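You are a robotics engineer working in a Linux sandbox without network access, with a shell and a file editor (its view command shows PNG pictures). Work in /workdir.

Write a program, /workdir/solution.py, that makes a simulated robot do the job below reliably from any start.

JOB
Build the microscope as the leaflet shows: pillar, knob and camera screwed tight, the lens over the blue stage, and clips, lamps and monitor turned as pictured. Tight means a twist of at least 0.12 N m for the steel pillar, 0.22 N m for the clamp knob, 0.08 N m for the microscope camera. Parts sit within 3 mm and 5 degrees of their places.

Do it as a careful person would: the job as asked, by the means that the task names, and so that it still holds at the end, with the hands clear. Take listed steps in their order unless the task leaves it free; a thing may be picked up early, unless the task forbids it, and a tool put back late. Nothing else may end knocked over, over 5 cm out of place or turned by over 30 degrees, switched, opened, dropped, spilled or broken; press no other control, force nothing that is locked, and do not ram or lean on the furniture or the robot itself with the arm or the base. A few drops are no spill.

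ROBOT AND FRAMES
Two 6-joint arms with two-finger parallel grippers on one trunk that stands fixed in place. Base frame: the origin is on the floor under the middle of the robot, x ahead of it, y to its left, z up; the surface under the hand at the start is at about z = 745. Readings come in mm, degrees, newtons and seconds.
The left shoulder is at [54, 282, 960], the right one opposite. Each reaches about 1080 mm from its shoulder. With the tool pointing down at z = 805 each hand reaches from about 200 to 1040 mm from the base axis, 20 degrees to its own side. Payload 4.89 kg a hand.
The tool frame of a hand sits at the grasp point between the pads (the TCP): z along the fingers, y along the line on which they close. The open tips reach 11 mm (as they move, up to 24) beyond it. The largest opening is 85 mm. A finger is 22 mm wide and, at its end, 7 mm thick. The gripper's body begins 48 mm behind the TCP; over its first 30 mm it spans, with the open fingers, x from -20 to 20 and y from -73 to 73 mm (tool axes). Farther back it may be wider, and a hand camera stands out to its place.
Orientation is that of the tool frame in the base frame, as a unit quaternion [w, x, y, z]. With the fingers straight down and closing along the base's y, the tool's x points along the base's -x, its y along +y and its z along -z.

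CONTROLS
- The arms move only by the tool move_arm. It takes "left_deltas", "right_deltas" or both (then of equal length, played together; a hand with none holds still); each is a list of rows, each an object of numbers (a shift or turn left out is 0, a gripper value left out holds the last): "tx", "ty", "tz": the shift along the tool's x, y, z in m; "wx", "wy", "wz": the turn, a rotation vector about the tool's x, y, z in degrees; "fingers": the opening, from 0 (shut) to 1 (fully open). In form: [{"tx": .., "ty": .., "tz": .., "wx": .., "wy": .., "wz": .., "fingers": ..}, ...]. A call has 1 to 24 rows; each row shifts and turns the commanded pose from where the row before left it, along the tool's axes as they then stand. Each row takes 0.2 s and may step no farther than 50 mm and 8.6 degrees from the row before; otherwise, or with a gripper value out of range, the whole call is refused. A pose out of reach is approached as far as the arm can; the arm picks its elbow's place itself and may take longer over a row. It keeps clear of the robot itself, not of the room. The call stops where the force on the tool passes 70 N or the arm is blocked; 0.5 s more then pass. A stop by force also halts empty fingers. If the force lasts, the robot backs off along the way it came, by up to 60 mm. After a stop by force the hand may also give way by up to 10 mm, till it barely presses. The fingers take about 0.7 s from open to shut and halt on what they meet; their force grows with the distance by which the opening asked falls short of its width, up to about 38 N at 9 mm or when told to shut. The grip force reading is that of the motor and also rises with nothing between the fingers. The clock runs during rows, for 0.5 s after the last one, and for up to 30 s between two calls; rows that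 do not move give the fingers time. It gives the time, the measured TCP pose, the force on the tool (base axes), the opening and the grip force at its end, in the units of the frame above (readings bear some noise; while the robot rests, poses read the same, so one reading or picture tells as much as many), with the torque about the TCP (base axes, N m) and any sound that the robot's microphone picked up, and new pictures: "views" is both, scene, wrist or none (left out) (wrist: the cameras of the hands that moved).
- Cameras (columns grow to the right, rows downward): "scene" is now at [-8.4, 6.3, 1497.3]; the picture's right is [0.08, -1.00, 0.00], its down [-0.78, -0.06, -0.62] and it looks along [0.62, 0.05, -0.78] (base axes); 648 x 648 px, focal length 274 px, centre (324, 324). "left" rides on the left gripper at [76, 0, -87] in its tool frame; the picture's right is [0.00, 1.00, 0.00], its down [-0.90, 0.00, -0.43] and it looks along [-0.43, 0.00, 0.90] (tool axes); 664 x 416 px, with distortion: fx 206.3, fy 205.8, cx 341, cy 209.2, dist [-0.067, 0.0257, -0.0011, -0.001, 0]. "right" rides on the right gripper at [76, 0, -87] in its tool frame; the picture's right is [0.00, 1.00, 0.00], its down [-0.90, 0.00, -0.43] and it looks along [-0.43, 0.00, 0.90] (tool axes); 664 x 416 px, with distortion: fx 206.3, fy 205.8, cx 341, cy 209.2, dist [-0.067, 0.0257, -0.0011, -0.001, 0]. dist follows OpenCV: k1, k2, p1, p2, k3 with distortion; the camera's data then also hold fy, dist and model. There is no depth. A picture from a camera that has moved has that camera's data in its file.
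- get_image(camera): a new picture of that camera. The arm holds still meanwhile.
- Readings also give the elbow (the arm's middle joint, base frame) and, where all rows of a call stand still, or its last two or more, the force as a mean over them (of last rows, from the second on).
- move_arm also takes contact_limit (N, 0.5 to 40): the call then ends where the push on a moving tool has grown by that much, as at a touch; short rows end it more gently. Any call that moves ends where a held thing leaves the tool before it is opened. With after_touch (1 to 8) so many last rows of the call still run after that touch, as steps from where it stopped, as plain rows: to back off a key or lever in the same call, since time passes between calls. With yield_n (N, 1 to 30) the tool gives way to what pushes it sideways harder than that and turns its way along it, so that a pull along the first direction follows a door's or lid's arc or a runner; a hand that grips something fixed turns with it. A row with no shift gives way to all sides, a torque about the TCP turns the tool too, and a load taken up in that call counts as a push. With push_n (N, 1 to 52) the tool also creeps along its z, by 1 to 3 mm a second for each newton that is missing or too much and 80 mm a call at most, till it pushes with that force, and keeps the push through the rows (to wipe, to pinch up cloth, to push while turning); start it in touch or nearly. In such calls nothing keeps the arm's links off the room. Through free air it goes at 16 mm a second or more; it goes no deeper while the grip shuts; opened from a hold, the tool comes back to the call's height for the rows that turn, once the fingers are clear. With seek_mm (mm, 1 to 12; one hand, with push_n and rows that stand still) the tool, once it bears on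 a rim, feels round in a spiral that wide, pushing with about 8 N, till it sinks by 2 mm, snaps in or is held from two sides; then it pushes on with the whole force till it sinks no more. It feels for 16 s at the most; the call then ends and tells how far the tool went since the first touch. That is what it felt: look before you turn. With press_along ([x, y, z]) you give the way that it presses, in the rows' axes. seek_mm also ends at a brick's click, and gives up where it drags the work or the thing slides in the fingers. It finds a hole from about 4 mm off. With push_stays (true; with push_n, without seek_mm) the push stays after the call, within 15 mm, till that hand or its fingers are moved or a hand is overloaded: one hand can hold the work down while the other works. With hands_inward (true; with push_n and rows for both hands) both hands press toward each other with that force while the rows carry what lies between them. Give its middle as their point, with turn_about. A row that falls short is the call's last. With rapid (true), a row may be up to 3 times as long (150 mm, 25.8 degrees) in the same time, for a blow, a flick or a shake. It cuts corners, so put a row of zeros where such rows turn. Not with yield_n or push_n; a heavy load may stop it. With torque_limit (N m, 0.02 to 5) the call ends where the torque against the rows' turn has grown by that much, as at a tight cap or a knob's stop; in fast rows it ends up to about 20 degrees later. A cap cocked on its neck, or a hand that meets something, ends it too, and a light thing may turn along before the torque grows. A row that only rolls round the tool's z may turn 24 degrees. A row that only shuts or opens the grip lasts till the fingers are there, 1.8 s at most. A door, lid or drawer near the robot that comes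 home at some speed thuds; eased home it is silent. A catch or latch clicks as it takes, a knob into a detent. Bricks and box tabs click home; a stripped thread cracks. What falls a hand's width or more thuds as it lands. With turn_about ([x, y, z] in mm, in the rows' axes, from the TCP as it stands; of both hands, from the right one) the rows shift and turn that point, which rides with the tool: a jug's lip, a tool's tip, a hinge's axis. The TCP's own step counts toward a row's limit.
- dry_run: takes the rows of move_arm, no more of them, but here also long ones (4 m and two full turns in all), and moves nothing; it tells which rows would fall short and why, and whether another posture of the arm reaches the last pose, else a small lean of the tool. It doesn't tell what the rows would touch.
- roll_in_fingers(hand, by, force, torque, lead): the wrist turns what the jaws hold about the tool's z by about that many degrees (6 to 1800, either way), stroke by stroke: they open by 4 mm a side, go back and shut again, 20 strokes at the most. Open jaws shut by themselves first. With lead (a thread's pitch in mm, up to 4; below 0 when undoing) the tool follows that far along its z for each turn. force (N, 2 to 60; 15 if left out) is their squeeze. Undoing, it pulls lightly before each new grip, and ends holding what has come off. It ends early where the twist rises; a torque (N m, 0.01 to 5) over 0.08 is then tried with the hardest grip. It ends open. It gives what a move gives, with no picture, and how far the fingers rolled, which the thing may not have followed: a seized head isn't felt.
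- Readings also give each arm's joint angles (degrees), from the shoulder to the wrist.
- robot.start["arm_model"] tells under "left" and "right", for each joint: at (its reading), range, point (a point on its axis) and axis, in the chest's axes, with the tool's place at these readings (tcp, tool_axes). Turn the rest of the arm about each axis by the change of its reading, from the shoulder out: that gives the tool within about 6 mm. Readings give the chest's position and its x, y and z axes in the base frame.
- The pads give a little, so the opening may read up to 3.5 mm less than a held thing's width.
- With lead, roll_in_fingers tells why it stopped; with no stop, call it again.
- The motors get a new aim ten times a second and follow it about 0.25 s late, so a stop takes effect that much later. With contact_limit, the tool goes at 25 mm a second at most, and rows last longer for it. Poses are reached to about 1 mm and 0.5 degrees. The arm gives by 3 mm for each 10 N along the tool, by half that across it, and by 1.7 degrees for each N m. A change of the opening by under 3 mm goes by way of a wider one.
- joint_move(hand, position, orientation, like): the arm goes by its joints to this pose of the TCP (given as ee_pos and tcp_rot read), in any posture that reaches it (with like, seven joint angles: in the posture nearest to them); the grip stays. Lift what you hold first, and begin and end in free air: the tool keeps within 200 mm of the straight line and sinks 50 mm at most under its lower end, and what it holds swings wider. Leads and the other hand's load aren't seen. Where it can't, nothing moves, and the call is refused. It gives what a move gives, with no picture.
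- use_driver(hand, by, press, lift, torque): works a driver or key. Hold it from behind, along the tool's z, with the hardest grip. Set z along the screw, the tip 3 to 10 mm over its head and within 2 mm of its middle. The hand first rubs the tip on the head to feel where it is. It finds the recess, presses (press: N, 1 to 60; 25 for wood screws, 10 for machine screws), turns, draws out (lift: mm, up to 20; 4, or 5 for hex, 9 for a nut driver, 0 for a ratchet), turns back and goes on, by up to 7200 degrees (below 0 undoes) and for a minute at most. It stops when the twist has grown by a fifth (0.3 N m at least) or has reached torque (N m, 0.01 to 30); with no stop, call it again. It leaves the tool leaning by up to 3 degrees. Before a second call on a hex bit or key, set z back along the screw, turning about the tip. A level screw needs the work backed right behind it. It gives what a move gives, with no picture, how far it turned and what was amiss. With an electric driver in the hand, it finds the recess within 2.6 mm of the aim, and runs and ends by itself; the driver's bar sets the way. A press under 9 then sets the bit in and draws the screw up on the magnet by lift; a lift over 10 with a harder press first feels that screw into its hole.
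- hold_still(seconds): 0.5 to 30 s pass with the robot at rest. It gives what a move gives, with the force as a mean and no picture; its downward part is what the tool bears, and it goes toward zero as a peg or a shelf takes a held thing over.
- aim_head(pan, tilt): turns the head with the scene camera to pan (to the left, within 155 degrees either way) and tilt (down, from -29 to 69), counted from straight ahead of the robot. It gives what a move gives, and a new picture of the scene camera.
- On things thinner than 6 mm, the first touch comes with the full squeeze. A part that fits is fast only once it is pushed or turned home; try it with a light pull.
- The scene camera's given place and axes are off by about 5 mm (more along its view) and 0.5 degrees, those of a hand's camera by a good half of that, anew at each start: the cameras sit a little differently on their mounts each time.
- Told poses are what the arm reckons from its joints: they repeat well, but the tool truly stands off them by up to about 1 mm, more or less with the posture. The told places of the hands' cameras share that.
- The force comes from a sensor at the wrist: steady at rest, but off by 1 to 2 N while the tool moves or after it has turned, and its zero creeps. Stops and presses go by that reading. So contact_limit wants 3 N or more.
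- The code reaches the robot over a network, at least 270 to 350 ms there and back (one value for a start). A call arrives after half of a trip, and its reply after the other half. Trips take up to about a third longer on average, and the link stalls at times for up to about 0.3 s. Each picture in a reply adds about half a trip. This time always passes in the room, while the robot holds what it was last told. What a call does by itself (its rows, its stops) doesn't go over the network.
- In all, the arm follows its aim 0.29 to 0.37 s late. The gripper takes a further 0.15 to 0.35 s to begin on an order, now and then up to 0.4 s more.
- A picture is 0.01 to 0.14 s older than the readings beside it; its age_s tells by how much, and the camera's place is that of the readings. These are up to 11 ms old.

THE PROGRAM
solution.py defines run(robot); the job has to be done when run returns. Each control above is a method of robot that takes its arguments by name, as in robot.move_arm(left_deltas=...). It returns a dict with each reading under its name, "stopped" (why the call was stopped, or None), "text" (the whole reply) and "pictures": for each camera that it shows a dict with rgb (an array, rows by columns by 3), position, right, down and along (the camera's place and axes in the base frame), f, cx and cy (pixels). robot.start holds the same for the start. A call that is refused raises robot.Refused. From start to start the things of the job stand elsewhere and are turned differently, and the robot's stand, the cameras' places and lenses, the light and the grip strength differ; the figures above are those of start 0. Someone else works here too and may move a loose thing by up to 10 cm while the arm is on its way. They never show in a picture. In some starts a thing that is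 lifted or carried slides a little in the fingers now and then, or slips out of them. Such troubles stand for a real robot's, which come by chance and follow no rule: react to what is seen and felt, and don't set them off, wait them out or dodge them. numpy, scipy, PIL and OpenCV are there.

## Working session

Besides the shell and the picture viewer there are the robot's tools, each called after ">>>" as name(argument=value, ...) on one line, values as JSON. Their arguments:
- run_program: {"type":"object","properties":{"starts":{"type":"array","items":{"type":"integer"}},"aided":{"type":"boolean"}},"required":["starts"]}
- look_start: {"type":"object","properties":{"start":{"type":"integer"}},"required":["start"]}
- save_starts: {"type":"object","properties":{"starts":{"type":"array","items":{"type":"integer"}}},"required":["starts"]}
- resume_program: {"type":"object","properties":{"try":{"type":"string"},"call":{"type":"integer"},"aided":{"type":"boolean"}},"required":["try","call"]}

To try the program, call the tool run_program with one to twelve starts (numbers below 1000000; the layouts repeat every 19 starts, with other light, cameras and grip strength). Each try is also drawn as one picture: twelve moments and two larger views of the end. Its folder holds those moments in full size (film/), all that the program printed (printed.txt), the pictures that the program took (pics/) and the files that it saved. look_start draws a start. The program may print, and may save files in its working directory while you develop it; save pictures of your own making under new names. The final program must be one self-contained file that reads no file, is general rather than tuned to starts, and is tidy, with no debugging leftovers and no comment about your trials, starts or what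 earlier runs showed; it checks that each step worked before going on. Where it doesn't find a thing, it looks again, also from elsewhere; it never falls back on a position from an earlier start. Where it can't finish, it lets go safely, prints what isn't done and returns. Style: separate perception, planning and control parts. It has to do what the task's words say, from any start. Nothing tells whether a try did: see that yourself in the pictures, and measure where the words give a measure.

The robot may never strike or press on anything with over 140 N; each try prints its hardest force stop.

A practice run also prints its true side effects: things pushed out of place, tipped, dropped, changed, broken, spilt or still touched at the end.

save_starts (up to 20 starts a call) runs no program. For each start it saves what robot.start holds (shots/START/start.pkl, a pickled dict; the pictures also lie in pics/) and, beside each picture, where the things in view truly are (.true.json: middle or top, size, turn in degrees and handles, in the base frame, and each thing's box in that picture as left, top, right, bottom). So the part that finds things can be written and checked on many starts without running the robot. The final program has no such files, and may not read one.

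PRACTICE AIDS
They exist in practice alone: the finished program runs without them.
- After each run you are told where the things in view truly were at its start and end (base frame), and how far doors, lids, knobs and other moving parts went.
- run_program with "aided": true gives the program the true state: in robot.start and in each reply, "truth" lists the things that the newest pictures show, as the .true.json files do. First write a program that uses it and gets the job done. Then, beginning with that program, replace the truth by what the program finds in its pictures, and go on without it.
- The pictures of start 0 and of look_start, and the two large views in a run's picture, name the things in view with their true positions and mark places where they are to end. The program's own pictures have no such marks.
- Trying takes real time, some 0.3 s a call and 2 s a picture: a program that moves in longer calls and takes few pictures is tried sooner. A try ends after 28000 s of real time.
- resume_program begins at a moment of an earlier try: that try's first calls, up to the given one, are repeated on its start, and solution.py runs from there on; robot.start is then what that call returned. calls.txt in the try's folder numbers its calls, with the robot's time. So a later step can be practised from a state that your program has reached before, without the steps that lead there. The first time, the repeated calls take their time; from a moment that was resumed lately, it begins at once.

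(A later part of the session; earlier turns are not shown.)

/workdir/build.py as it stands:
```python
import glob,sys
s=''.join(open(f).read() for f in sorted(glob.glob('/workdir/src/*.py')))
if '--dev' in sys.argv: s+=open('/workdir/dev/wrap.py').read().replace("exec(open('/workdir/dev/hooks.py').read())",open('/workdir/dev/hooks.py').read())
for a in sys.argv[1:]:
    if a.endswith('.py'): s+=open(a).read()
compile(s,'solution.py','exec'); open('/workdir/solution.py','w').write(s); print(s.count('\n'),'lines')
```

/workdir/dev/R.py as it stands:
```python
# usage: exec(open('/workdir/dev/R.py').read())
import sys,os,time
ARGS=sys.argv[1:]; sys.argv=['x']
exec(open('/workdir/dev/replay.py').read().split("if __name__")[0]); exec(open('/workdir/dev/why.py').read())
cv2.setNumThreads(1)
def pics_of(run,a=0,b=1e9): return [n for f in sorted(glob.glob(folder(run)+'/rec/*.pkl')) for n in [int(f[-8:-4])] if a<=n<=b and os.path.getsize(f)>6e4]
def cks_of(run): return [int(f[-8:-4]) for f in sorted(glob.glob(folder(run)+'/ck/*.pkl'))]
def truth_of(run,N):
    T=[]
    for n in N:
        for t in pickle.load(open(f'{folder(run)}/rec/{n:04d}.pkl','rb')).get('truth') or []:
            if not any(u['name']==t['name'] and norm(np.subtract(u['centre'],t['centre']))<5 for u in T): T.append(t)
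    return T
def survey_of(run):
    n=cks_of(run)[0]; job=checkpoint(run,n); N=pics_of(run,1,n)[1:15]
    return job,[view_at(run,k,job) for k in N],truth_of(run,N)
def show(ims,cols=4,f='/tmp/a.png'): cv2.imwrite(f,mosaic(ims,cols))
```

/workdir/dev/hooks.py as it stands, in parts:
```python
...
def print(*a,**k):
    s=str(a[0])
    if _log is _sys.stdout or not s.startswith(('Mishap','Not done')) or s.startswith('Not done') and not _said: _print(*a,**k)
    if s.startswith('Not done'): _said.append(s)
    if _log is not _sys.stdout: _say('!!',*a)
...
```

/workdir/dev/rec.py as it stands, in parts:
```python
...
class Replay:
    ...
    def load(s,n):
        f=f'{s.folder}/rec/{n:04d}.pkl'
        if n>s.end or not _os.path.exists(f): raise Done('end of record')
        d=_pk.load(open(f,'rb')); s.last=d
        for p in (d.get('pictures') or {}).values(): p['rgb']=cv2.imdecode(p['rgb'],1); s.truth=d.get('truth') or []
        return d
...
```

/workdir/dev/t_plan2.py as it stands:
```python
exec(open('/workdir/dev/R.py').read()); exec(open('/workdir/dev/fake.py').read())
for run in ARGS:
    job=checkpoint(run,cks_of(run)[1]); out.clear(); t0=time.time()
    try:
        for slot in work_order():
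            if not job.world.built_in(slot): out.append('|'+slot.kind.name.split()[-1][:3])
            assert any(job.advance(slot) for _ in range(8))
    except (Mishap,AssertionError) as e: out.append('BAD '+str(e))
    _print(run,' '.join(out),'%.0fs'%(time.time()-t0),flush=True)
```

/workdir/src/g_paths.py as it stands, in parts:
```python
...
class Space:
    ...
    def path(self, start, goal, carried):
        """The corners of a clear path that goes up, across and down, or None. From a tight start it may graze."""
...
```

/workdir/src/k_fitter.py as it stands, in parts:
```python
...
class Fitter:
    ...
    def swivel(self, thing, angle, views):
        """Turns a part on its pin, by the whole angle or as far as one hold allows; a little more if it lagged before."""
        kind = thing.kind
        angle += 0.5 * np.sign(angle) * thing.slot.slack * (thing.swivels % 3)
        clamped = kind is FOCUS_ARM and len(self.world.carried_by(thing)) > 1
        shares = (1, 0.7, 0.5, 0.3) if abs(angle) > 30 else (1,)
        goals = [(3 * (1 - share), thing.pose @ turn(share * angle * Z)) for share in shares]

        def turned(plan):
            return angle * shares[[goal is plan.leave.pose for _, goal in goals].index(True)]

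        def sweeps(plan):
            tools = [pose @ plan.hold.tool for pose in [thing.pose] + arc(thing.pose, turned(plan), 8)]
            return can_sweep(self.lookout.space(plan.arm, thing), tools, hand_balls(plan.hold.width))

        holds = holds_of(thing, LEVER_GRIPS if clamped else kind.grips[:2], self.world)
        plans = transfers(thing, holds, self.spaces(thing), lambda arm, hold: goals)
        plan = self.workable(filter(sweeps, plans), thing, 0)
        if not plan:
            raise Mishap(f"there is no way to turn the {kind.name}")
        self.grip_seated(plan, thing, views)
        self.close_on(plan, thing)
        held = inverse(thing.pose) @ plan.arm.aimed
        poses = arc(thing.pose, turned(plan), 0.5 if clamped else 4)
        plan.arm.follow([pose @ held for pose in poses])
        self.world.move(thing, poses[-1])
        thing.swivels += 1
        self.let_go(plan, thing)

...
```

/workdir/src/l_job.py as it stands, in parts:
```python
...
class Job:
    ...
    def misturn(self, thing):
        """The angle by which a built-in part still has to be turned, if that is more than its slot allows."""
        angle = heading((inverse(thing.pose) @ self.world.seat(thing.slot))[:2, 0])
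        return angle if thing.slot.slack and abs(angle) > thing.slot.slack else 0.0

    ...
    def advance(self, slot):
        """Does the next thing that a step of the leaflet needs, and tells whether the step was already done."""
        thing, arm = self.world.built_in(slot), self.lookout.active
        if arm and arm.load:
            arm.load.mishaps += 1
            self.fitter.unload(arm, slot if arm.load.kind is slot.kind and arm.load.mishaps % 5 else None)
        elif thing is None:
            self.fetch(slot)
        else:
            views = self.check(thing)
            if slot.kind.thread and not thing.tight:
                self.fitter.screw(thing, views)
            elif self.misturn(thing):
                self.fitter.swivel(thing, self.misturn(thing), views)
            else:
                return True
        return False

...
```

```bash
cd /workdir && export OMP_NUM_THREADS=1 && cat > /tmp/e.py <<'E'
import sys; sys.path.insert(0,'/workdir/dev'); from ed import *
sub('k','''        """Turns a part on its pin, by the whole angle or as far as one hold allows; a little more if it lagged before."""
        kind = thing.kind
        angle += 0.5 * np.sign(angle) * thing.slot.slack * (thing.swivels % 3)
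''','''        """Turns a part on its pin, by the whole angle or as far as one hold allows."""
        kind = thing.kind
''')
sub('l','''            elif self.misturn(thing):
                self.fitter.swivel(thing, self.misturn(thing), views)
            else:
                return True
''','''            elif angle := self.misturn(thing):
                lag = np.copysign(slot.slack / 2, angle) * (thing.mishaps % 3)
                thing.mishaps += 1
                self.fitter.swivel(thing, angle + lag, views)
            else:
                thing.mishaps = 0
                return True
''')
E
python3 /tmp/e.py; python3 build.py --dev; (python3 dev/t_plan2.py 15_38 15_39 15_40 15_41 15_42 15_43 15_44 15_45 19_69 19_73 > /tmp/o1 2>&1 & python3 dev/t_plan2.py 16_47 16_48 16_49 16_51 16_53 16_55 16_56 19_57 19_71 > /tmp/o2 2>&1; wait); cat /tmp/o1 /tmp/o2 | cut -c1-260
```

```text
2657 lines
15_38 |cli l0/0.1 |cli l0/0.1 |lam - l60/0.9 l90/0.5 DOWN90 l60/0.9 |lam l58/2.8 |pil r0/0.0 r0/0.0 |sle r15/0.2 |arm r0/0.1 |was l0/0.0 |kno r0/0.0 r0/0.0 |len r0/0.5 |cam - - - r45/1.0 r90/0.5 DOWN90 - r45/1.0 DOWN0 r0/0.0 r0/0.0 |mon l0/0.0 53s
15_39 |cli l0/0.1 |cli l0/0.1 |lam - l45/1.4 l105/0.5 DOWN90 l45/1.4 |lam - l45/1.7 l90/1.5 DOWN90 l45/1.7 T15 l0/0.4 |pil r0/0.0 r0/0.0 |sle r15/0.2 |arm r0/0.1 |was l0/0.0 |kno l0/0.0 l0/0.0 |len - r60/0.8 DOWN0 r0/0.5 |cam r0/0.0 r0/0.0 |mon l0/0.0 62s
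15_40 |cli l0/0.1 |cli l0/0.1 |lam - l45/1.4 l90/1.6 DOWN90 l45/1.4 |lam l30/1.7 |pil r0/0.0 r0/0.0 |sle l15/0.2 |arm r0/0.1 |was l0/0.0 |kno r0/0.0 r0/0.0 |len r0/0.5 |cam r0/0.0 r0/0.0 |mon l0/0.0 47s
15_41 |cli l0/0.2 |cli l0/1.0 |lam - l45/1.4 l90/0.5 DOWN90 l45/1.4 |lam l45/1.4 |pil r0/0.0 r0/0.0 |sle r15/0.2 |arm r0/0.1 |was l0/0.0 |kno r0/0.0 r0/0.0 |len r0/0.5 |cam r0/0.0 l0/0.0 |mon l0/0.0 59s
15_42 |cli l0/0.1 |cli l0/0.1 |lam - l60/1.7 l90/0.5 DOWN90 l60/1.7 |lam l60/0.8 T14 r0/0.4 |pil r0/0.0 r0/0.0 |sle r15/0.2 |arm r0/0.1 |was l0/0.0 |kno r0/0.0 r0/0.0 |len r0/0.5 |cam r0/0.2 r0/0.0 |mon l0/0.0 50s
15_43 |cli l0/0.1 |cli l15/0.2 |lam - - - l60/1.0 l90/1.4 DOWN90 l60/1.0 T45 l0/0.4 |lam l60/2.1 |pil r0/0.0 r0/0.0 |sle l15/0.2 |arm r0/0.1 |was l0/0.0 |kno r0/0.0 r0/0.0 |len r0/0.5 |cam r0/0.0 l0/0.0 |mon l0/0.0 38s
15_44 |cli l0/0.1 |cli l0/0.2 |lam - - - - l60/0.9 l60/0.9 l60/0.9 l60/0.9 - l60/0.9 l60/0.9 l60/0.9 l60/0.9 l60/0.9 l30/1.7 l60/0.9 l60/0.9 l60/0.9 l75/3.5 DOWN98 l60/0.9 T-14 r0/0.4 |lam l60/1.4 T-120 l0/0.4 |pil r0/0.0 r0/0.0 |sle r15/0.2 |arm r0/0.1 |was l
15_45 |cli l0/0.1 |cli l0/0.1 |lam l45/1.2 |lam l60/0.7 |pil r0/0.0 r0/0.0 |sle - r60/0.8 DOWN0 r15/0.2 |arm r0/0.1 |was l0/0.0 |kno r0/0.0 r0/0.0 |len r0/0.5 |cam r0/0.0 r0/0.0 |mon l0/0.0 36s
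19_69 |pla l0/0.8 |cli l0/0.1 |cli l0/0.1 |lam l45/1.2 |lam - l45/1.4 l90/1.4 DOWN90 l45/1.4 |pil r0/0.0 l0/0.0 |sle r15/0.2 |arm r0/0.1 |was l0/0.0 |kno r0/0.0 l0/0.0 |len r0/0.5 |cam r0/0.0 r0/0.0 |mon l0/0.0 41s
19_73 |cli l0/0.1 |cli l0/0.1 |lam l45/1.4 |lam l60/1.1 T-30 l0/0.4 |pil r0/0.0 r0/0.0 |sle r15/0.2 |arm r0/0.1 |was l0/0.0 |kno l0/0.0 r0/0.0 |len r0/0.5 |cam r0/0.0 r0/0.0 |mon l0/0.0 42s
16_47 |pla DOWN0 l0/0.8 |cli l0/0.1 |cli l0/0.1 |lam l45/1.5 |lam - l60/0.9 l90/0.5 DOWN90 l60/0.9 |pil r0/0.0 r0/0.0 |sle r15/0.2 |arm r0/0.1 |was l0/0.0 |kno r0/0.0 r0/0.0 |len r0/0.5 |cam r0/0.0 r0/0.0 |mon l0/0.0 41s
16_48 |cli l15/0.2 |cli l0/0.1 |lam l45/1.4 |lam - l60/1.0 l90/3.5 DOWN90 l60/1.0 T-180 r0/0.4 |pil r0/0.0 r0/0.0 |sle r15/0.2 |arm r0/0.5 |was l0/0.0 |kno r0/0.0 r0/0.0 |len r0/0.5 |cam r15/0.2 r0/0.0 |mon l0/0.0 52s
16_49 |cli l0/0.1 |cli l0/0.1 |lam l45/1.5 |lam l45/1.3 |pil r0/0.0 r0/0.0 |sle - - - r45/1.0 r75/0.5 DOWN90 - r45/1.0 DOWN0 r15/0.2 |arm r0/0.2 |was l0/0.0 |kno r0/0.0 r0/0.0 |len - r60/1.5 DOWN0 r0/0.5 |cam r0/0.0 l0/0.0 |mon l0/0.0 52s
16_51 |cli l15/0.9 |cli l0/1.0 |lam l60/0.9 |lam l60/1.0 T-75 l0/0.4 |pil r0/0.0 r0/0.0 |sle r15/0.2 |arm r0/0.1 |was l0/0.0 |kno r0/0.0 r0/0.0 |len r0/0.5 |cam - - - r45/1.0 r90/0.5 DOWN90 - r45/1.0 DOWN0 r0/0.0 r0/0.0 |mon l0/0.0 48s
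16_53 |pla |cli l0/1.0 |cli l0/0.1 |lam - l45/1.4 l90/0.5 DOWN90 l45/1.4 T29 l0/0.4 |lam l60/1.8 T150 r0/0.4 |pil r0/0.0 r0/0.0 |sle r15/0.2 |arm r0/0.1 |was l0/0.0 |kno l0/0.0 l0/0.0 |len r0/0.5 |cam r0/0.0 r0/0.0 |mon l0/0.0 46s
16_55 |cli l0/0.1 |cli l0/0.1 |lam l45/1.4 |lam - r45/1.4 l90/1.2 DOWN90 r45/1.4 |pil r0/0.0 l0/0.0 |sle r15/0.2 |arm r0/0.4 |was l0/0.0 |kno l0/0.0 l0/0.0 |len r0/0.5 |cam r0/0.0 r0/0.0 |mon l0/0.0 45s
16_56 |pla DOWN0 l0/0.8 |cli l0/0.1 |cli l15/0.2 |lam l45/1.2 |lam - - l60/1.2 l90/0.5 DOWN90 l60/1.2 T59 l0/0.4 |pil r0/0.0 l0/0.0 |sle r15/0.2 |arm r0/0.1 |was l0/0.0 |kno l0/0.0 l0/0.0 |len r0/0.5 |cam r0/0.0 r0/0.0 |mon l0/0.0 39s
19_57 |cli l0/0.1 |cli l0/0.1 |lam - l60/0.9 l90/0.5 DOWN90 l60/0.9 |lam - l45/1.4 l101/1.9 DOWN100 l45/1.4 |pil r0/0.0 r0/0.0 |sle r15/0.2 |arm r0/0.1 |was l0/0.0 |kno r15/0.2 r0/0.0 |len r0/0.5 |cam - - - r45/1.0 r90/0.5 DOWN90 - r45/1.0 DOWN0 r0/0.0 r0/0.0 
19_71 |cli l0/0.1 |cli l0/0.1 |lam l30/1.7 |lam r60/0.7 |pil r0/0.0 r0/0.0 |sle r15/0.2 |arm r0/0.1 |was l0/0.0 |kno l0/0.0 r0/0.0 |len r0/0.5 |cam r0/0.0 r0/0.0 |mon l0/0.0 36s
```

>>> run_program(starts=[84,92,77,81,94,59,60,63], aided=true)

```text
start 84: the program ran to its end; ended at 3965 s after 1116 calls; force stops 0; side effects: none; picture: runs/020_start84/film.png
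truly, at the start (base frame, mm): microscope base middle [585.0, -19.0, 764.0], turned -96.0 degrees; stage plate middle [557.0, 271.0, 766.0], turned -91.0 degrees; stage clip middle [542.0, 89.0, 765.0], turned 179.0 degrees; spot lamp middle [483.0, 329.0, 758.0], turned -153.0 degrees; stage clip middle [883.0, 182.0, 754.0], turned 123.0 degrees; spot lamp middle [656.0, 318.0, 759.0], turned -4.0 degrees; spacer sleeve middle [754.0, -82.0, 790.0], turned -177.0 degrees; focus arm middle [809.0, -432.0, 779.0], turned -145.0 degrees; brass washer middle [555.0, 166.0, 764.0], turned -91.0 degrees; zoom lens middle [488.0, -212.0, 791.0], turned -155.0 degrees; small monitor middle [758.0, 222.0, 814.0], turned -91.0 degrees; steel pillar middle [799.0, -242.0, 828.0], turned -92.0 degrees; clamp knob middle [631.0, -193.0, 760.0], turned -153.0 degrees; microscope camera middle [609.0, -263.0, 778.0], turned 11.0 degrees; peg board middle [648.0, 214.0, 759.0], turned -91.0 degrees; parts board middle [699.0, -324.0, 756.0], turned -92.0 degrees
truly, at the end (base frame, mm): microscope base middle [585.0, -19.0, 764.0], turned -96.0 degrees; stage plate middle [561.0, -16.0, 767.0], turned -125.0 degrees; stage clip middle [556.0, -54.0, 773.0], turned 84.0 degrees; spot lamp middle [597.0, -75.0, 803.0], turned 122.0 degrees; stage clip middle [565.0, 21.0, 773.0], turned -96.0 degrees; spot lamp middle [609.0, 33.0, 803.0], turned -135.0 degrees; spacer sleeve middle [660.0, -27.0, 817.0], turned -165.0 degrees; focus arm middle [605.0, -52.0, 882.0], turned -96.0 degrees; brass washer middle [661.0, -27.0, 903.0], turned -101.0 degrees; zoom lens middle [561.0, -16.0, 870.0], turned 166.0 degrees; small monitor middle [652.0, -105.0, 935.0], turned -96.0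 degrees; steel pillar middle [660.0, -27.0, 845.0], turned -79.0 degrees; clamp knob middle [660.0, -27.0, 914.0], turned 173.0 degrees; microscope camera middle [561.0, -16.0, 935.0], turned -13.0 degrees; peg board middle [648.0, 214.0, 759.0], turned -91.0 degrees; parts board middle [699.0, -324.0, 756.0], turned -92.0 degrees
END calls 1117 pictures 260 real 2758 cpu 394 mem 302

start 92: the program ran to its end; ended at 2596 s after 719 calls; force stops 0; side effects: none; picture: runs/020_start92/film.png
truly, at the start (base frame, mm): microscope base middle [623.0, 3.0, 764.0], turned 88.0 degrees; stage plate middle [464.0, 366.0, 766.0], turned -93.0 degrees; stage clip middle [510.0, 454.0, 754.0], turned -26.0 degrees; spot lamp middle [575.0, 201.0, 759.0], turned 31.0 degrees; stage clip middle [482.0, 99.0, 754.0], turned -62.0 degrees; spot lamp middle [401.0, 176.0, 759.0], turned -45.0 degrees; spacer sleeve middle [740.0, -233.0, 790.0], turned 124.0 degrees; focus arm middle [565.0, -228.0, 775.0], turned -91.0 degrees; brass washer middle [459.0, 261.0, 764.0], turned -93.0 degrees; zoom lens middle [820.0, -297.0, 791.0], turned 52.0 degrees; small monitor middle [663.0, 311.0, 814.0], turned -93.0 degrees; steel pillar middle [660.0, -140.0, 828.0], turned -90.0 degrees; clamp knob middle [427.0, 87.0, 754.0], turned -11.0 degrees; microscope camera middle [662.0, -410.0, 768.0], turned -127.0 degrees; parts board middle [563.0, -225.0, 756.0], turned -90.0 degrees; peg board middle [554.0, 307.0, 759.0], turned -93.0 degrees
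truly, at the end (base frame, mm): microscope base middle [623.0, 3.0, 764.0], turned 88.0 degrees; stage plate middle [647.0, 2.0, 767.0], turned -137.0 degrees; stage clip middle [648.0, 39.0, 773.0], turned -92.0 degrees; spot lamp middle [602.0, -51.0, 803.0], turned 50.0 degrees; stage clip middle [645.0, -36.0, 773.0], turned 89.0 degrees; spot lamp middle [606.0, 58.0, 803.0], turned -52.0 degrees; spacer sleeve middle [547.0, 6.0, 817.0], turned 146.0 degrees; focus arm middle [600.0, 33.0, 881.0], turned 87.0 degrees; brass washer middle [546.0, 5.0, 903.0], turned -115.0 degrees; zoom lens middle [647.0, 0.0, 870.0], turned 48.0 degrees; small monitor middle [550.0, 84.0, 935.0], turned 87.0 degrees; steel pillar middle [547.0, 5.0, 845.0], turned -71.0 degrees; clamp knob middle [547.0, 5.0, 914.0], turned -36.0 degrees; microscope camera middle [647.0, 0.0, 934.0], turned -122.0 degrees; parts board middle [563.0, -225.0, 756.0], turned -90.0 degrees; peg board middle [554.0, 307.0, 759.0], turned -93.0 degrees
END calls 720 pictures 167 real 1708 cpu 186 mem 297

start 77: the program ran to its end; ended at 2893 s after 848 calls; force stops 0; side effects: none; picture: runs/020_start77/film.png
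truly, at the start (base frame, mm): microscope base middle [595.0, 34.0, 764.0], turned -95.0 degrees; stage plate middle [520.0, 320.0, 766.0], turned -90.0 degrees; stage clip middle [730.0, 435.0, 754.0], turned -136.0 degrees; spot lamp middle [584.0, 398.0, 758.0], turned -145.0 degrees; stage clip middle [441.0, 238.0, 754.0], turned -166.0 degrees; spot lamp middle [789.0, 247.0, 753.0], turned -76.0 degrees; spacer sleeve middle [533.0, -121.0, 790.0], turned 18.0 degrees; focus arm middle [510.0, -361.0, 775.0], turned -69.0 degrees; brass washer middle [520.0, 215.0, 764.0], turned -90.0 degrees; zoom lens middle [765.0, -323.0, 766.0], turned 91.0 degrees; small monitor middle [722.0, 275.0, 814.0], turned -90.0 degrees; steel pillar middle [671.0, -223.0, 828.0], turned -93.0 degrees; clamp knob middle [448.0, 112.0, 754.0], turned 167.0 degrees; microscope camera middle [623.0, -128.0, 768.0], turned -116.0 degrees; peg board middle [613.0, 265.0, 759.0], turned -90.0 degrees; parts board middle [569.0, -303.0, 756.0], turned -93.0 degrees
truly, at the end (base frame, mm): microscope base middle [595.0, 34.0, 764.0], turned -95.0 degrees; stage plate middle [571.0, 36.0, 767.0], turned -124.0 degrees; stage clip middle [568.0, -1.0, 773.0], turned 85.0 degrees; spot lamp middle [609.0, -22.0, 803.0], turned 124.0 degrees; stage clip middle [574.0, 73.0, 773.0], turned -96.0 degrees; spot lamp middle [618.0, 86.0, 803.0], turned -135.0 degrees; spacer sleeve middle [671.0, 27.0, 817.0], turned 19.0 degrees; focus arm middle [616.0, 2.0, 881.0], turned -96.0 degrees; brass washer middle [671.0, 27.0, 903.0], turned -99.0 degrees; zoom lens middle [572.0, 37.0, 870.0], turned 94.0 degrees; small monitor middle [663.0, -50.0, 935.0], turned -96.0 degrees; clamp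 knob middle [671.0, 27.0, 914.0], turned 143.0 degrees; microscope camera middle [571.0, 37.0, 934.0], turned -124.0 degrees; parts board middle [569.0, -303.0, 756.0], turned -93.0 degrees; peg board middle [613.0, 265.0, 759.0], turned -90.0 degrees
END calls 849 pictures 198 real 1881 cpu 233 mem 295

start 81: the program ran to its end; ended at 3095 s after 913 calls; force stops 0; side effects: none; picture: runs/020_start81/film.png
truly, at the start (base frame, mm): microscope base middle [516.0, -29.0, 764.0], turned -97.0 degrees; stage plate middle [450.0, 270.0, 766.0], turned -94.0 degrees; stage clip middle [661.0, 308.0, 764.0], turned 173.0 degrees; spot lamp middle [734.0, 153.0, 753.0], turned -159.0 degrees; stage clip middle [432.0, 110.0, 764.0], turned 3.0 degrees; spot lamp middle [697.0, 241.0, 760.0], turned 88.0 degrees; spacer sleeve middle [662.0, 45.0, 790.0], turned 180.0 degrees; focus arm middle [470.0, -441.0, 775.0], turned -117.0 degrees; brass washer middle [444.0, 165.0, 764.0], turned -94.0 degrees; zoom lens middle [692.0, -145.0, 791.0], turned -118.0 degrees; small monitor middle [649.0, 212.0, 814.0], turned -94.0 degrees; steel pillar middle [660.0, -240.0, 828.0], turned -90.0 degrees; clamp knob middle [404.0, -221.0, 754.0], turned -5.0 degrees; microscope camera middle [743.0, -297.0, 768.0], turned 101.0 degrees; parts board middle [563.0, -325.0, 756.0], turned -90.0 degrees; peg board middle [539.0, 209.0, 759.0], turned -94.0 degrees
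truly, at the end (base frame, mm): microscope base middle [516.0, -29.0, 764.0], turned -97.0 degrees; stage plate middle [493.0, -26.0, 767.0], turned -122.0 degrees; stage clip middle [488.0, -64.0, 773.0], turned 83.0 degrees; spot lamp middle [541.0, 22.0, 803.0], turned -135.0 degrees; stage clip middle [497.0, 11.0, 773.0], turned -98.0 degrees; spot lamp middle [528.0, -85.0, 803.0], turned 121.0 degrees; spacer sleeve middle [591.0, -39.0, 817.0], turned 171.0 degrees; focus arm middle [536.0, -63.0, 882.0], turned -97.0 degrees; brass washer middle [592.0, -39.0, 903.0], turned -116.0 degrees; zoom lens middle [493.0, -27.0, 870.0], turned -140.0 degrees; small monitor middle [583.0, -116.0, 935.0], turned -97.0 degrees; steel pillar middle [591.0, -39.0, 845.0], turned -78.0 degrees; clamp knob middle [591.0, -39.0, 914.0], turned -24.0 degrees; microscope camera middle [493.0, -27.0, 935.0], turned 132.0 degrees; parts board middle [563.0, -325.0, 756.0], turned -90.0 degrees; peg board middle [539.0, 209.0, 759.0], turned -94.0 degrees
END calls 914 pictures 215 real 2097 cpu 279 mem 301

start 94: the program ran to its end; ended at 2559 s after 704 calls; force stops 0; side effects: none; picture: runs/020_start94/film.png
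truly, at the start (base frame, mm): microscope base middle [615.0, -44.0, 764.0], turned -56.0 degrees; stage plate middle [478.0, 277.0, 766.0], turned -90.0 degrees; stage clip middle [605.0, 311.0, 764.0], turned -101.0 degrees; spot lamp middle [393.0, 264.0, 753.0], turned -62.0 degrees; stage clip middle [489.0, 411.0, 754.0], turned 79.0 degrees; spot lamp middle [392.0, 168.0, 753.0], turned 176.0 degrees; spacer sleeve middle [481.0, -231.0, 800.0], turned 170.0 degrees; focus arm middle [465.0, -416.0, 775.0], turned -101.0 degrees; brass washer middle [478.0, 172.0, 764.0], turned -90.0 degrees; zoom lens middle [612.0, -509.0, 791.0], turned 105.0 degrees; small monitor middle [680.0, 233.0, 814.0], turned -90.0 degrees; steel pillar middle [641.0, -226.0, 828.0], turned -87.0 degrees; clamp knob middle [436.0, 50.0, 754.0], turned 91.0 degrees; microscope camera middle [676.0, -379.0, 778.0], turned 149.0 degrees; peg board middle [570.0, 222.0, 759.0], turned -90.0 degrees; parts board middle [549.0, -316.0, 756.0], turned -87.0 degrees
truly, at the end (base frame, mm): microscope base middle [616.0, -44.0, 764.0], turned -56.0 degrees; stage plate middle [596.0, -58.0, 767.0], turned -114.0 degrees; stage clip middle [616.0, -88.0, 773.0], turned 125.0 degrees; spot lamp middle [661.0, -78.0, 803.0], turned 162.0 degrees; stage clip middle [575.0, -26.0, 773.0], turned -56.0 degrees; spot lamp middle [600.0, 12.0, 803.0], turned -95.0 degrees; spacer sleeve middle [678.0, -1.0, 817.0], turned -171.0 degrees; focus arm middle [652.0, -55.0, 882.0], turned -56.0 degrees; brass washer middle [679.0, -1.0, 903.0], turned -95.0 degrees; zoom lens middle [596.0, -56.0, 870.0], turned 124.0 degrees; small monitor middle [722.0, -66.0, 935.0], turned -56.0 degrees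; clamp knob middle [679.0, -1.0, 914.0], turned 67.0 degrees; microscope camera middle [596.0, -56.0, 934.0], turned 156.0 degrees; peg board middle [570.0, 222.0, 759.0], turned -90.0 degrees; parts board middle [549.0, -316.0, 756.0], turned -87.0 degrees
END calls 705 pictures 165 real 1752 cpu 185 mem 295

start 59: the program ran to its end; ended at 2443 s after 700 calls; force stops 0; side effects: none; picture: runs/020_start59/film.png
truly, at the start (base frame, mm): microscope base middle [531.0, 68.0, 764.0], turned -77.0 degrees; stage plate middle [461.0, 371.0, 766.0], turned -92.0 degrees; stage clip middle [609.0, 495.0, 754.0], turned -41.0 degrees; spot lamp middle [541.0, 287.0, 763.0], turned 72.0 degrees; stage clip middle [449.0, 212.0, 764.0], turned 21.0 degrees; spot lamp middle [366.0, 242.0, 753.0], turned -2.0 degrees; spacer sleeve middle [714.0, 102.0, 790.0], turned 167.0 degrees; focus arm middle [516.0, -318.0, 775.0], turned -72.0 degrees; brass washer middle [458.0, 266.0, 764.0], turned -92.0 degrees; zoom lens middle [538.0, -108.0, 801.0], turned -120.0 degrees; small monitor middle [662.0, 320.0, 814.0], turned -92.0 degrees; steel pillar middle [659.0, -126.0, 828.0], turned -91.0 degrees; clamp knob middle [748.0, -247.0, 754.0], turned -106.0 degrees; microscope camera middle [379.0, -144.0, 768.0], turned 83.0 degrees; peg board middle [552.0, 313.0, 759.0], turned -92.0 degrees; parts board middle [559.0, -209.0, 756.0], turned -91.0 degrees
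truly, at the end (base frame, mm): microscope base middle [531.0, 68.0, 764.0], turned -77.0 degrees; stage plate middle [507.0, 62.0, 767.0], turned -124.0 degrees; stage clip middle [516.0, 26.0, 773.0], turned 103.0 degrees; spot lamp middle [561.0, 19.0, 803.0], turned 143.0 degrees; stage clip middle [499.0, 99.0, 773.0], turned -77.0 degrees; spot lamp middle [537.0, 125.0, 803.0], turned -114.0 degrees; spacer sleeve middle [605.0, 84.0, 817.0], turned 171.0 degrees; focus arm middle [562.0, 43.0, 882.0], turned -77.0 degrees; brass washer middle [606.0, 85.0, 903.0], turned -108.0 degrees; zoom lens middle [508.0, 62.0, 870.0], turned -139.0 degrees; small monitor middle [623.0, 8.0, 935.0], turned -76.0 degrees; clamp knob middle [605.0, 85.0, 914.0], turned -95.0 degrees; microscope camera middle [508.0, 62.0, 935.0], turned 73.0 degrees; parts board middle [559.0, -209.0, 756.0], turned -91.0 degrees; peg board middle [552.0, 313.0, 759.0], turned -92.0 degrees
END calls 701 pictures 164 real 1677 cpu 189 mem 295

start 60: the program ran to its end; ended at 2326 s after 640 calls; force stops 0; side effects: none; picture: runs/020_start60/film.png
truly, at the start (base frame, mm): microscope base middle [592.0, 87.0, 764.0], turned -92.0 degrees; stage plate middle [470.0, 420.0, 766.0], turned -90.0 degrees; stage clip middle [759.0, 329.0, 754.0], turned -46.0 degrees; spot lamp middle [365.0, 326.0, 753.0], turned -5.0 degrees; stage clip middle [474.0, 222.0, 754.0], turned -83.0 degrees; spot lamp middle [576.0, 533.0, 753.0], turned 143.0 degrees; spacer sleeve middle [416.0, -99.0, 800.0], turned -129.0 degrees; focus arm middle [404.0, -262.0, 775.0], turned -71.0 degrees; brass washer middle [470.0, 315.0, 764.0], turned -90.0 degrees; zoom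 lens middle [770.0, -336.0, 791.0], turned -62.0 degrees; small monitor middle [672.0, 375.0, 814.0], turned -90.0 degrees; steel pillar middle [629.0, -132.0, 828.0], turned -90.0 degrees; clamp knob middle [447.0, 7.0, 754.0], turned 16.0 degrees; microscope camera middle [545.0, -296.0, 778.0], turned -178.0 degrees; parts board middle [532.0, -217.0, 756.0], turned -90.0 degrees; peg board middle [563.0, 365.0, 759.0], turned -90.0 degrees
truly, at the end (base frame, mm): microscope base middle [592.0, 87.0, 764.0], turned -92.0 degrees; stage plate middle [568.0, 87.0, 767.0], turned -127.0 degrees; stage clip middle [566.0, 50.0, 773.0], turned 87.0 degrees; spot lamp middle [613.0, 140.0, 803.0], turned -129.0 degrees; stage clip middle [570.0, 125.0, 773.0], turned -92.0 degrees; spot lamp middle [608.0, 32.0, 803.0], turned 126.0 degrees; spacer sleeve middle [667.0, 84.0, 817.0], turned -125.0 degrees; focus arm middle [614.0, 56.0, 881.0], turned -93.0 degrees; brass washer middle [668.0, 83.0, 903.0], turned -103.0 degrees; zoom lens middle [568.0, 89.0, 870.0], turned -52.0 degrees; small monitor middle [664.0, 5.0, 935.0], turned -94.0 degrees; clamp knob middle [667.0, 84.0, 914.0], turned -38.0 degrees; microscope camera middle [568.0, 89.0, 934.0], turned -168.0 degrees; parts board middle [532.0, -217.0, 756.0], turned -90.0 degrees; peg board middle [562.0, 365.0, 759.0], turned -90.0 degrees
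END calls 641 pictures 148 real 1597 cpu 172 mem 299

start 63: the program ran to its end; ended at 2693 s after 918 calls; force stops 0; side effects: none; picture: runs/020_start63/film.png
truly, at the start (base frame, mm): microscope base middle [371.0, -36.0, 764.0], turned 98.0 degrees; stage plate middle [331.0, 360.0, 766.0], turned -98.0 degrees; stage clip middle [355.0, 243.0, 764.0], turned 86.0 degrees; spot lamp middle [577.0, 275.0, 759.0], turned 80.0 degrees; stage clip middle [470.0, 102.0, 754.0], turned -178.0 degrees; spot lamp middle [565.0, 318.0, 759.0], turned 35.0 degrees; spacer sleeve middle [291.0, -314.0, 800.0], turned 16.0 degrees; focus arm middle [321.0, -416.0, 775.0], turned -167.0 degrees; brass washer middle [317.0, 256.0, 764.0], turned -98.0 degrees; zoom lens middle [522.0, -291.0, 801.0], turned -18.0 degrees; small monitor middle [525.0, 288.0, 814.0], turned -98.0 degrees; steel pillar middle [485.0, -222.0, 828.0], turned -80.0 degrees; clamp knob middle [557.0, 20.0, 754.0], turned -23.0 degrees; microscope camera middle [439.0, -356.0, 778.0], turned -172.0 degrees; microscope leaflet middle [710.0, -72.0, 878.0], turned -94.0 degrees; peg board middle [416.0, 293.0, 759.0], turned -98.0 degrees
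truly, at the end (base frame, mm): microscope base middle [371.0, -36.0, 764.0], turned 98.0 degrees; stage plate middle [396.0, -33.0, 767.0], turned -149.0 degrees; stage clip middle [390.0, 4.0, 773.0], turned -81.0 degrees; spot lamp middle [361.0, -92.0, 803.0], turned 59.0 degrees; stage clip middle [401.0, -70.0, 773.0], turned 98.0 degrees; spot lamp middle [345.0, 15.0, 803.0], turned -45.0 degrees; spacer sleeve middle [296.0, -47.0, 817.0], turned 67.0 degrees; focus arm middle [344.0, -9.0, 880.0], turned 98.0 degrees; brass washer middle [313.0, 263.0, 764.0], turned -97.0 degrees; zoom lens middle [522.0, -291.0, 801.0], turned -18.0 degrees; small monitor middle [525.0, 288.0, 814.0], turned -98.0 degrees; steel pillar middle [296.0, -46.0, 845.0], turned -52.0 degrees; clamp knob middle [557.0, 20.0, 754.0], turned -23.0 degrees; microscope camera middle [439.0, -356.0, 778.0], turned -172.0 degrees; parts board middle [405.0, -323.0, 756.0], turned -80.0 degrees; peg board middle [415.0, 293.0, 759.0], turned -98.0 degrees
Not done: the brass washer is not in its place.
END calls 919 pictures 152 real 1668 cpu 210 mem 296
```

```bash
cd /workdir; sed -n '/==  brass washer/,$p' runs/020_start63/trace.txt | grep -v "track \|confirm" | head -40 | cut -c1-220; for s in 84 92 77 81 94 59 60; do echo "== $s: $(grep "!!\|twist\|SEEK\|swivel\|ROOM" runs/020_start$s/trace.txt | sed 's/!! Mishap: the //; s/SEEK.*/SEEK/; s/  */ /g' | grep -v END | cut -c1-70 | tr '\n' ';')"; done
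```

```text
 709 ==  brass washer cpu188
 715 examine  brass washer sc0.74 tilt0 err[ 0.6 -0.7  0.7] truetilt0
 719 plan right lean0 w34 costs 0.0 0.0 0.0 open 46 46 0.4s
 721 !! Mishap: a pose was out of reach.
 725 ==  brass washer cpu189
 731 examine  brass washer sc0.75 tilt0 err[ 0.8 -0.7  0.7] truetilt0
 735 plan right lean0 w34 costs 0.0 0.0 0.0 open 46 46 0.4s
 737 !! Mishap: a pose was out of reach.
 741 ==  brass washer cpu190
 747 examine  brass washer sc0.73 tilt0 err[ 0.7 -0.7  0.5] truetilt0
 751 plan right lean0 w34 costs 0.0 0.0 0.0 open 46 46 0.5s
 753 !! Mishap: a pose was out of reach.
 757 ==  brass washer cpu192
 757 MAKE ROOM
 763 stock  brass washer sc0.49 tilt0 err[ 0.9 -1.   0.5] truetilt0; missing []
 763 ==  brass washer cpu193
 767 examine  brass washer sc0.70 tilt0 err[ 0.9 -0.7  0.5] truetilt0
 770 plan right lean0 w34 costs 0.0 0.0 0.0 open 46 46 0.7s
 772 !! Mishap: a pose was out of reach.
 776 ==  brass washer cpu194
 782 examine  brass washer sc0.75 tilt0 err[ 0.8 -0.6  0.7] truetilt0
 786 plan right lean0 w34 costs 0.0 0.0 0.0 open 46 46 0.4s
 788 !! Mishap: a pose was out of reach.
 792 ==  brass washer cpu196
 798 examine  brass washer sc0.75 tilt0 err[ 0.8 -0.8  0.5] truetilt0
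 802 plan right lean0 w34 costs 0.0 0.0 0.0 open 46 46 0.4s
 804 !! Mishap: a pose was out of reach.
 808 ==  brass washer cpu197
 808 MAKE ROOM
 814 stock  brass washer sc0.49 tilt0 err[ 0.8 -0.9  0.5] truetilt0; missing []
 814 ==  brass washer cpu198
 818 examine  brass washer sc0.71 tilt0 err[ 1.  -0.8  0.4] truetilt0
 821 plan right lean0 w34 costs 0.0 0.0 0.0 open 46 46 1.0s
 823 !! Mishap: a pose was out of reach.
 827 ==  brass washer cpu200
 833 examine  brass washer sc0.75 tilt0 err[ 0.6 -0.7  0.6] truetilt0
 837 plan right lean0 w34 costs 0.0 0.0 0.0 open 46 46 0.5s
 839 !! Mishap: a pose was out of reach.
 843 ==  brass washer cpu202
 849 examine  brass washer sc0.74 tilt0 err[ 0.9 -0.9  0.6] truetilt0
== 84:  284 SEEK; 292 swivel 25.8; 370 swivel 15.0; 482 SEEK; 641 swivel 2.0; 739 twist 0.20 push 17; 771 twist 0.20 push 18; 773 microscope camera was not on its seat.; 784 swivel 0.9; 858 swivel -3.4; 883 swivel 2.5; 932 swivel 2.6; 953 swivel -4.7; 981 base was not where it had been seen.; 993 swivel 2.7;1043 swivel -2.5;1068 swivel 2.5;1087 swivel 1.4;
== 92:  130 SEEK; 162 SEEK; 171 swivel -6.9; 226 swivel -9.4; 328 spacer sleeve slipped out of the fingers.; 361 SEEK; 397 SEEK; 404 swivel 1.3; 508 swivel 4.1; 604 twist 0.15 push 17;
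== 77:  80 stage clip was not where it had been seen.; 190 spot lamp slipped out of the fingers.; 283 SEEK; 291 swivel 54.6; 528 swivel 2.1; 625 microscope camera slipped out of the fingers.; 678 twist 0.16 push 17; 775 swivel -2.8;
== 81:  88 SEEK; 116 stage clip slipped out of the fingers.; 295 SEEK; 303 swivel 43.7; 351 SEEK; 359 swivel -11.4; 602 swivel 3.6; 670 microscope camera slipped out of the fingers.; 720 microscope camera slipped out of the fingers.; 776 twist 0.17 push 19; 788 swivel 1.4;
== 94:  88 SEEK; 216 swivel 59.1; 462 swivel 2.0; 510 SEEK; 512 SEEK; 514 SEEK; 516 SEEK; 516 zoom lens does not go down to its seat.; 577 twist 0.19 push 14; 589 swivel 1.8;
== 59:  88 SEEK; 146 spot lamp slid in the fingers.; 179 SEEK; 214 SEEK; 222 swivel 31.4; 241 swivel -4.3; 422 SEEK; 486 swivel 1.6; 583 twist 0.20 push 13;
== 60:  90 SEEK; 156 spot lamp slid in the fingers.; 188 SEEK; 418 clamp knob was not where it had been seen.; 557 twist 0.19 push 16;
```

```bash
cd /workdir && python3 - <<'E'
import pickle
for n in range(715,725):
    d=pickle.load(open(f'runs/020_start63/rec/{n:04d}.pkl','rb')); name,kw=d['call']
    h=next((k[:-7] for k in kw if 'deltas' in k),None)
    print(n,name,h,len(kw[h+'_deltas']),d.get(h+'_ee_pos'),d.get(h+'_joint angles'),[l[:420] for l in d['text'].split('\n') if 'reach' in l or 'short' in l])
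E
grep -n "!!\|== " runs/020_start63/trace.txt | head -30 | cut -d: -f2- | tr '\n' ';' | sed 's/  */ /g'; echo; sed -n '/^ 730/,$p' runs/020_start84/trace.txt | grep -v "plan \|pinch\|confirm\|roll" | cut -c1-170 | head -70
```

```text
715 move_arm left 1 [313.2, 262.4, 841.0] [5.3, -13.1, 0.0, 151.0, 137.8, 90.0, 125.1] []
716 move_arm left 24 [346.2, 324.2, 1044.7] [-8.0, -31.1, 0.0, 126.5, 95.3, 89.9, 53.4] []
717 move_arm left 15 [379.1, 386.3, 1043.8] [-18.4, -27.4, 0.0, 124.9, 97.3, 90.3, -18.3] []
718 dry_run right 5 None None ['every row is in reach']
719 dry_run right 4 None None ['every row is in reach']
720 move_arm right 2 [380.8, -394.0, 1042.4] [-20.1, -27.5, 0.0, 125.2, 97.7, 89.9, -20.1] []
721 move_arm right 24 [290.0, 271.7, 1042.0] [61.0, 32.3, 0.0, 62.7, 94.8, 90.1, -18.5] ['right hand out of reach, approached as far as the arm can: row 23 (row 23: the arm would meet the other arm; short by 10.0 mm and 0.0 degrees)']
722 move_arm right 24 [311.5, 97.4, 1041.9] [50.5, 10.7, 0.0, 93.1, 103.8, 89.8, -19.3] []
723 move_arm right 24 [334.7, -93.8, 1042.6] [31.5, -10.1, 0.0, 113.8, 103.4, 90.0, -20.6] []
724 move_arm right 24 [358.1, -282.9, 1042.2] [0.6, -26.3, 0.0, 124.6, 98.2, 90.0, -22.0] []
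 2 == stage plate cpu1; 60 == stage plate cpu94; 90 == stage clip cpu97; 121 == stage clip cpu100; 154 == spot lamp cpu104; 245 !! Mishap: the spot lamp slid in the fingers.; 246 == spot lamp cpu129; 250 !! Mishap: a pose was out of reach.; 251 == spot lamp cpu130; 254 !! Mishap: a pose was out of reach.; 255 == spot lamp cpu130; 258 !! Mishap: a pose was out of reach.; 259 == spot lamp cpu131; 266 == spot lamp cpu131; 359 !! Mishap: the spot lamp slid in the fingers.; 360 == spot lamp cpu147; 366 == spot lamp cpu147; 408 !! Mishap: stopped in row 24 (left hand): the arm was blocked (forearm on something outside); the commanded pose is now the measured one.; 409 == spot lamp cpu151; 416 !! Mishap: a pose was out of reach.; 417 == spot lamp cpu151; 426 == spot lamp cpu152; 500 == spot lamp cpu159; 513 !! Mishap: the spot lamp was not where it had been seen.; 514 == spot lamp cpu162; 524 !! Mishap: the brass washer was not where it had been seen.; 525 == spot lamp cpu165; 595 == steel pillar cpu174; 643 == spacer sleeve cpu180; 676 == focus arm cpu183;
```

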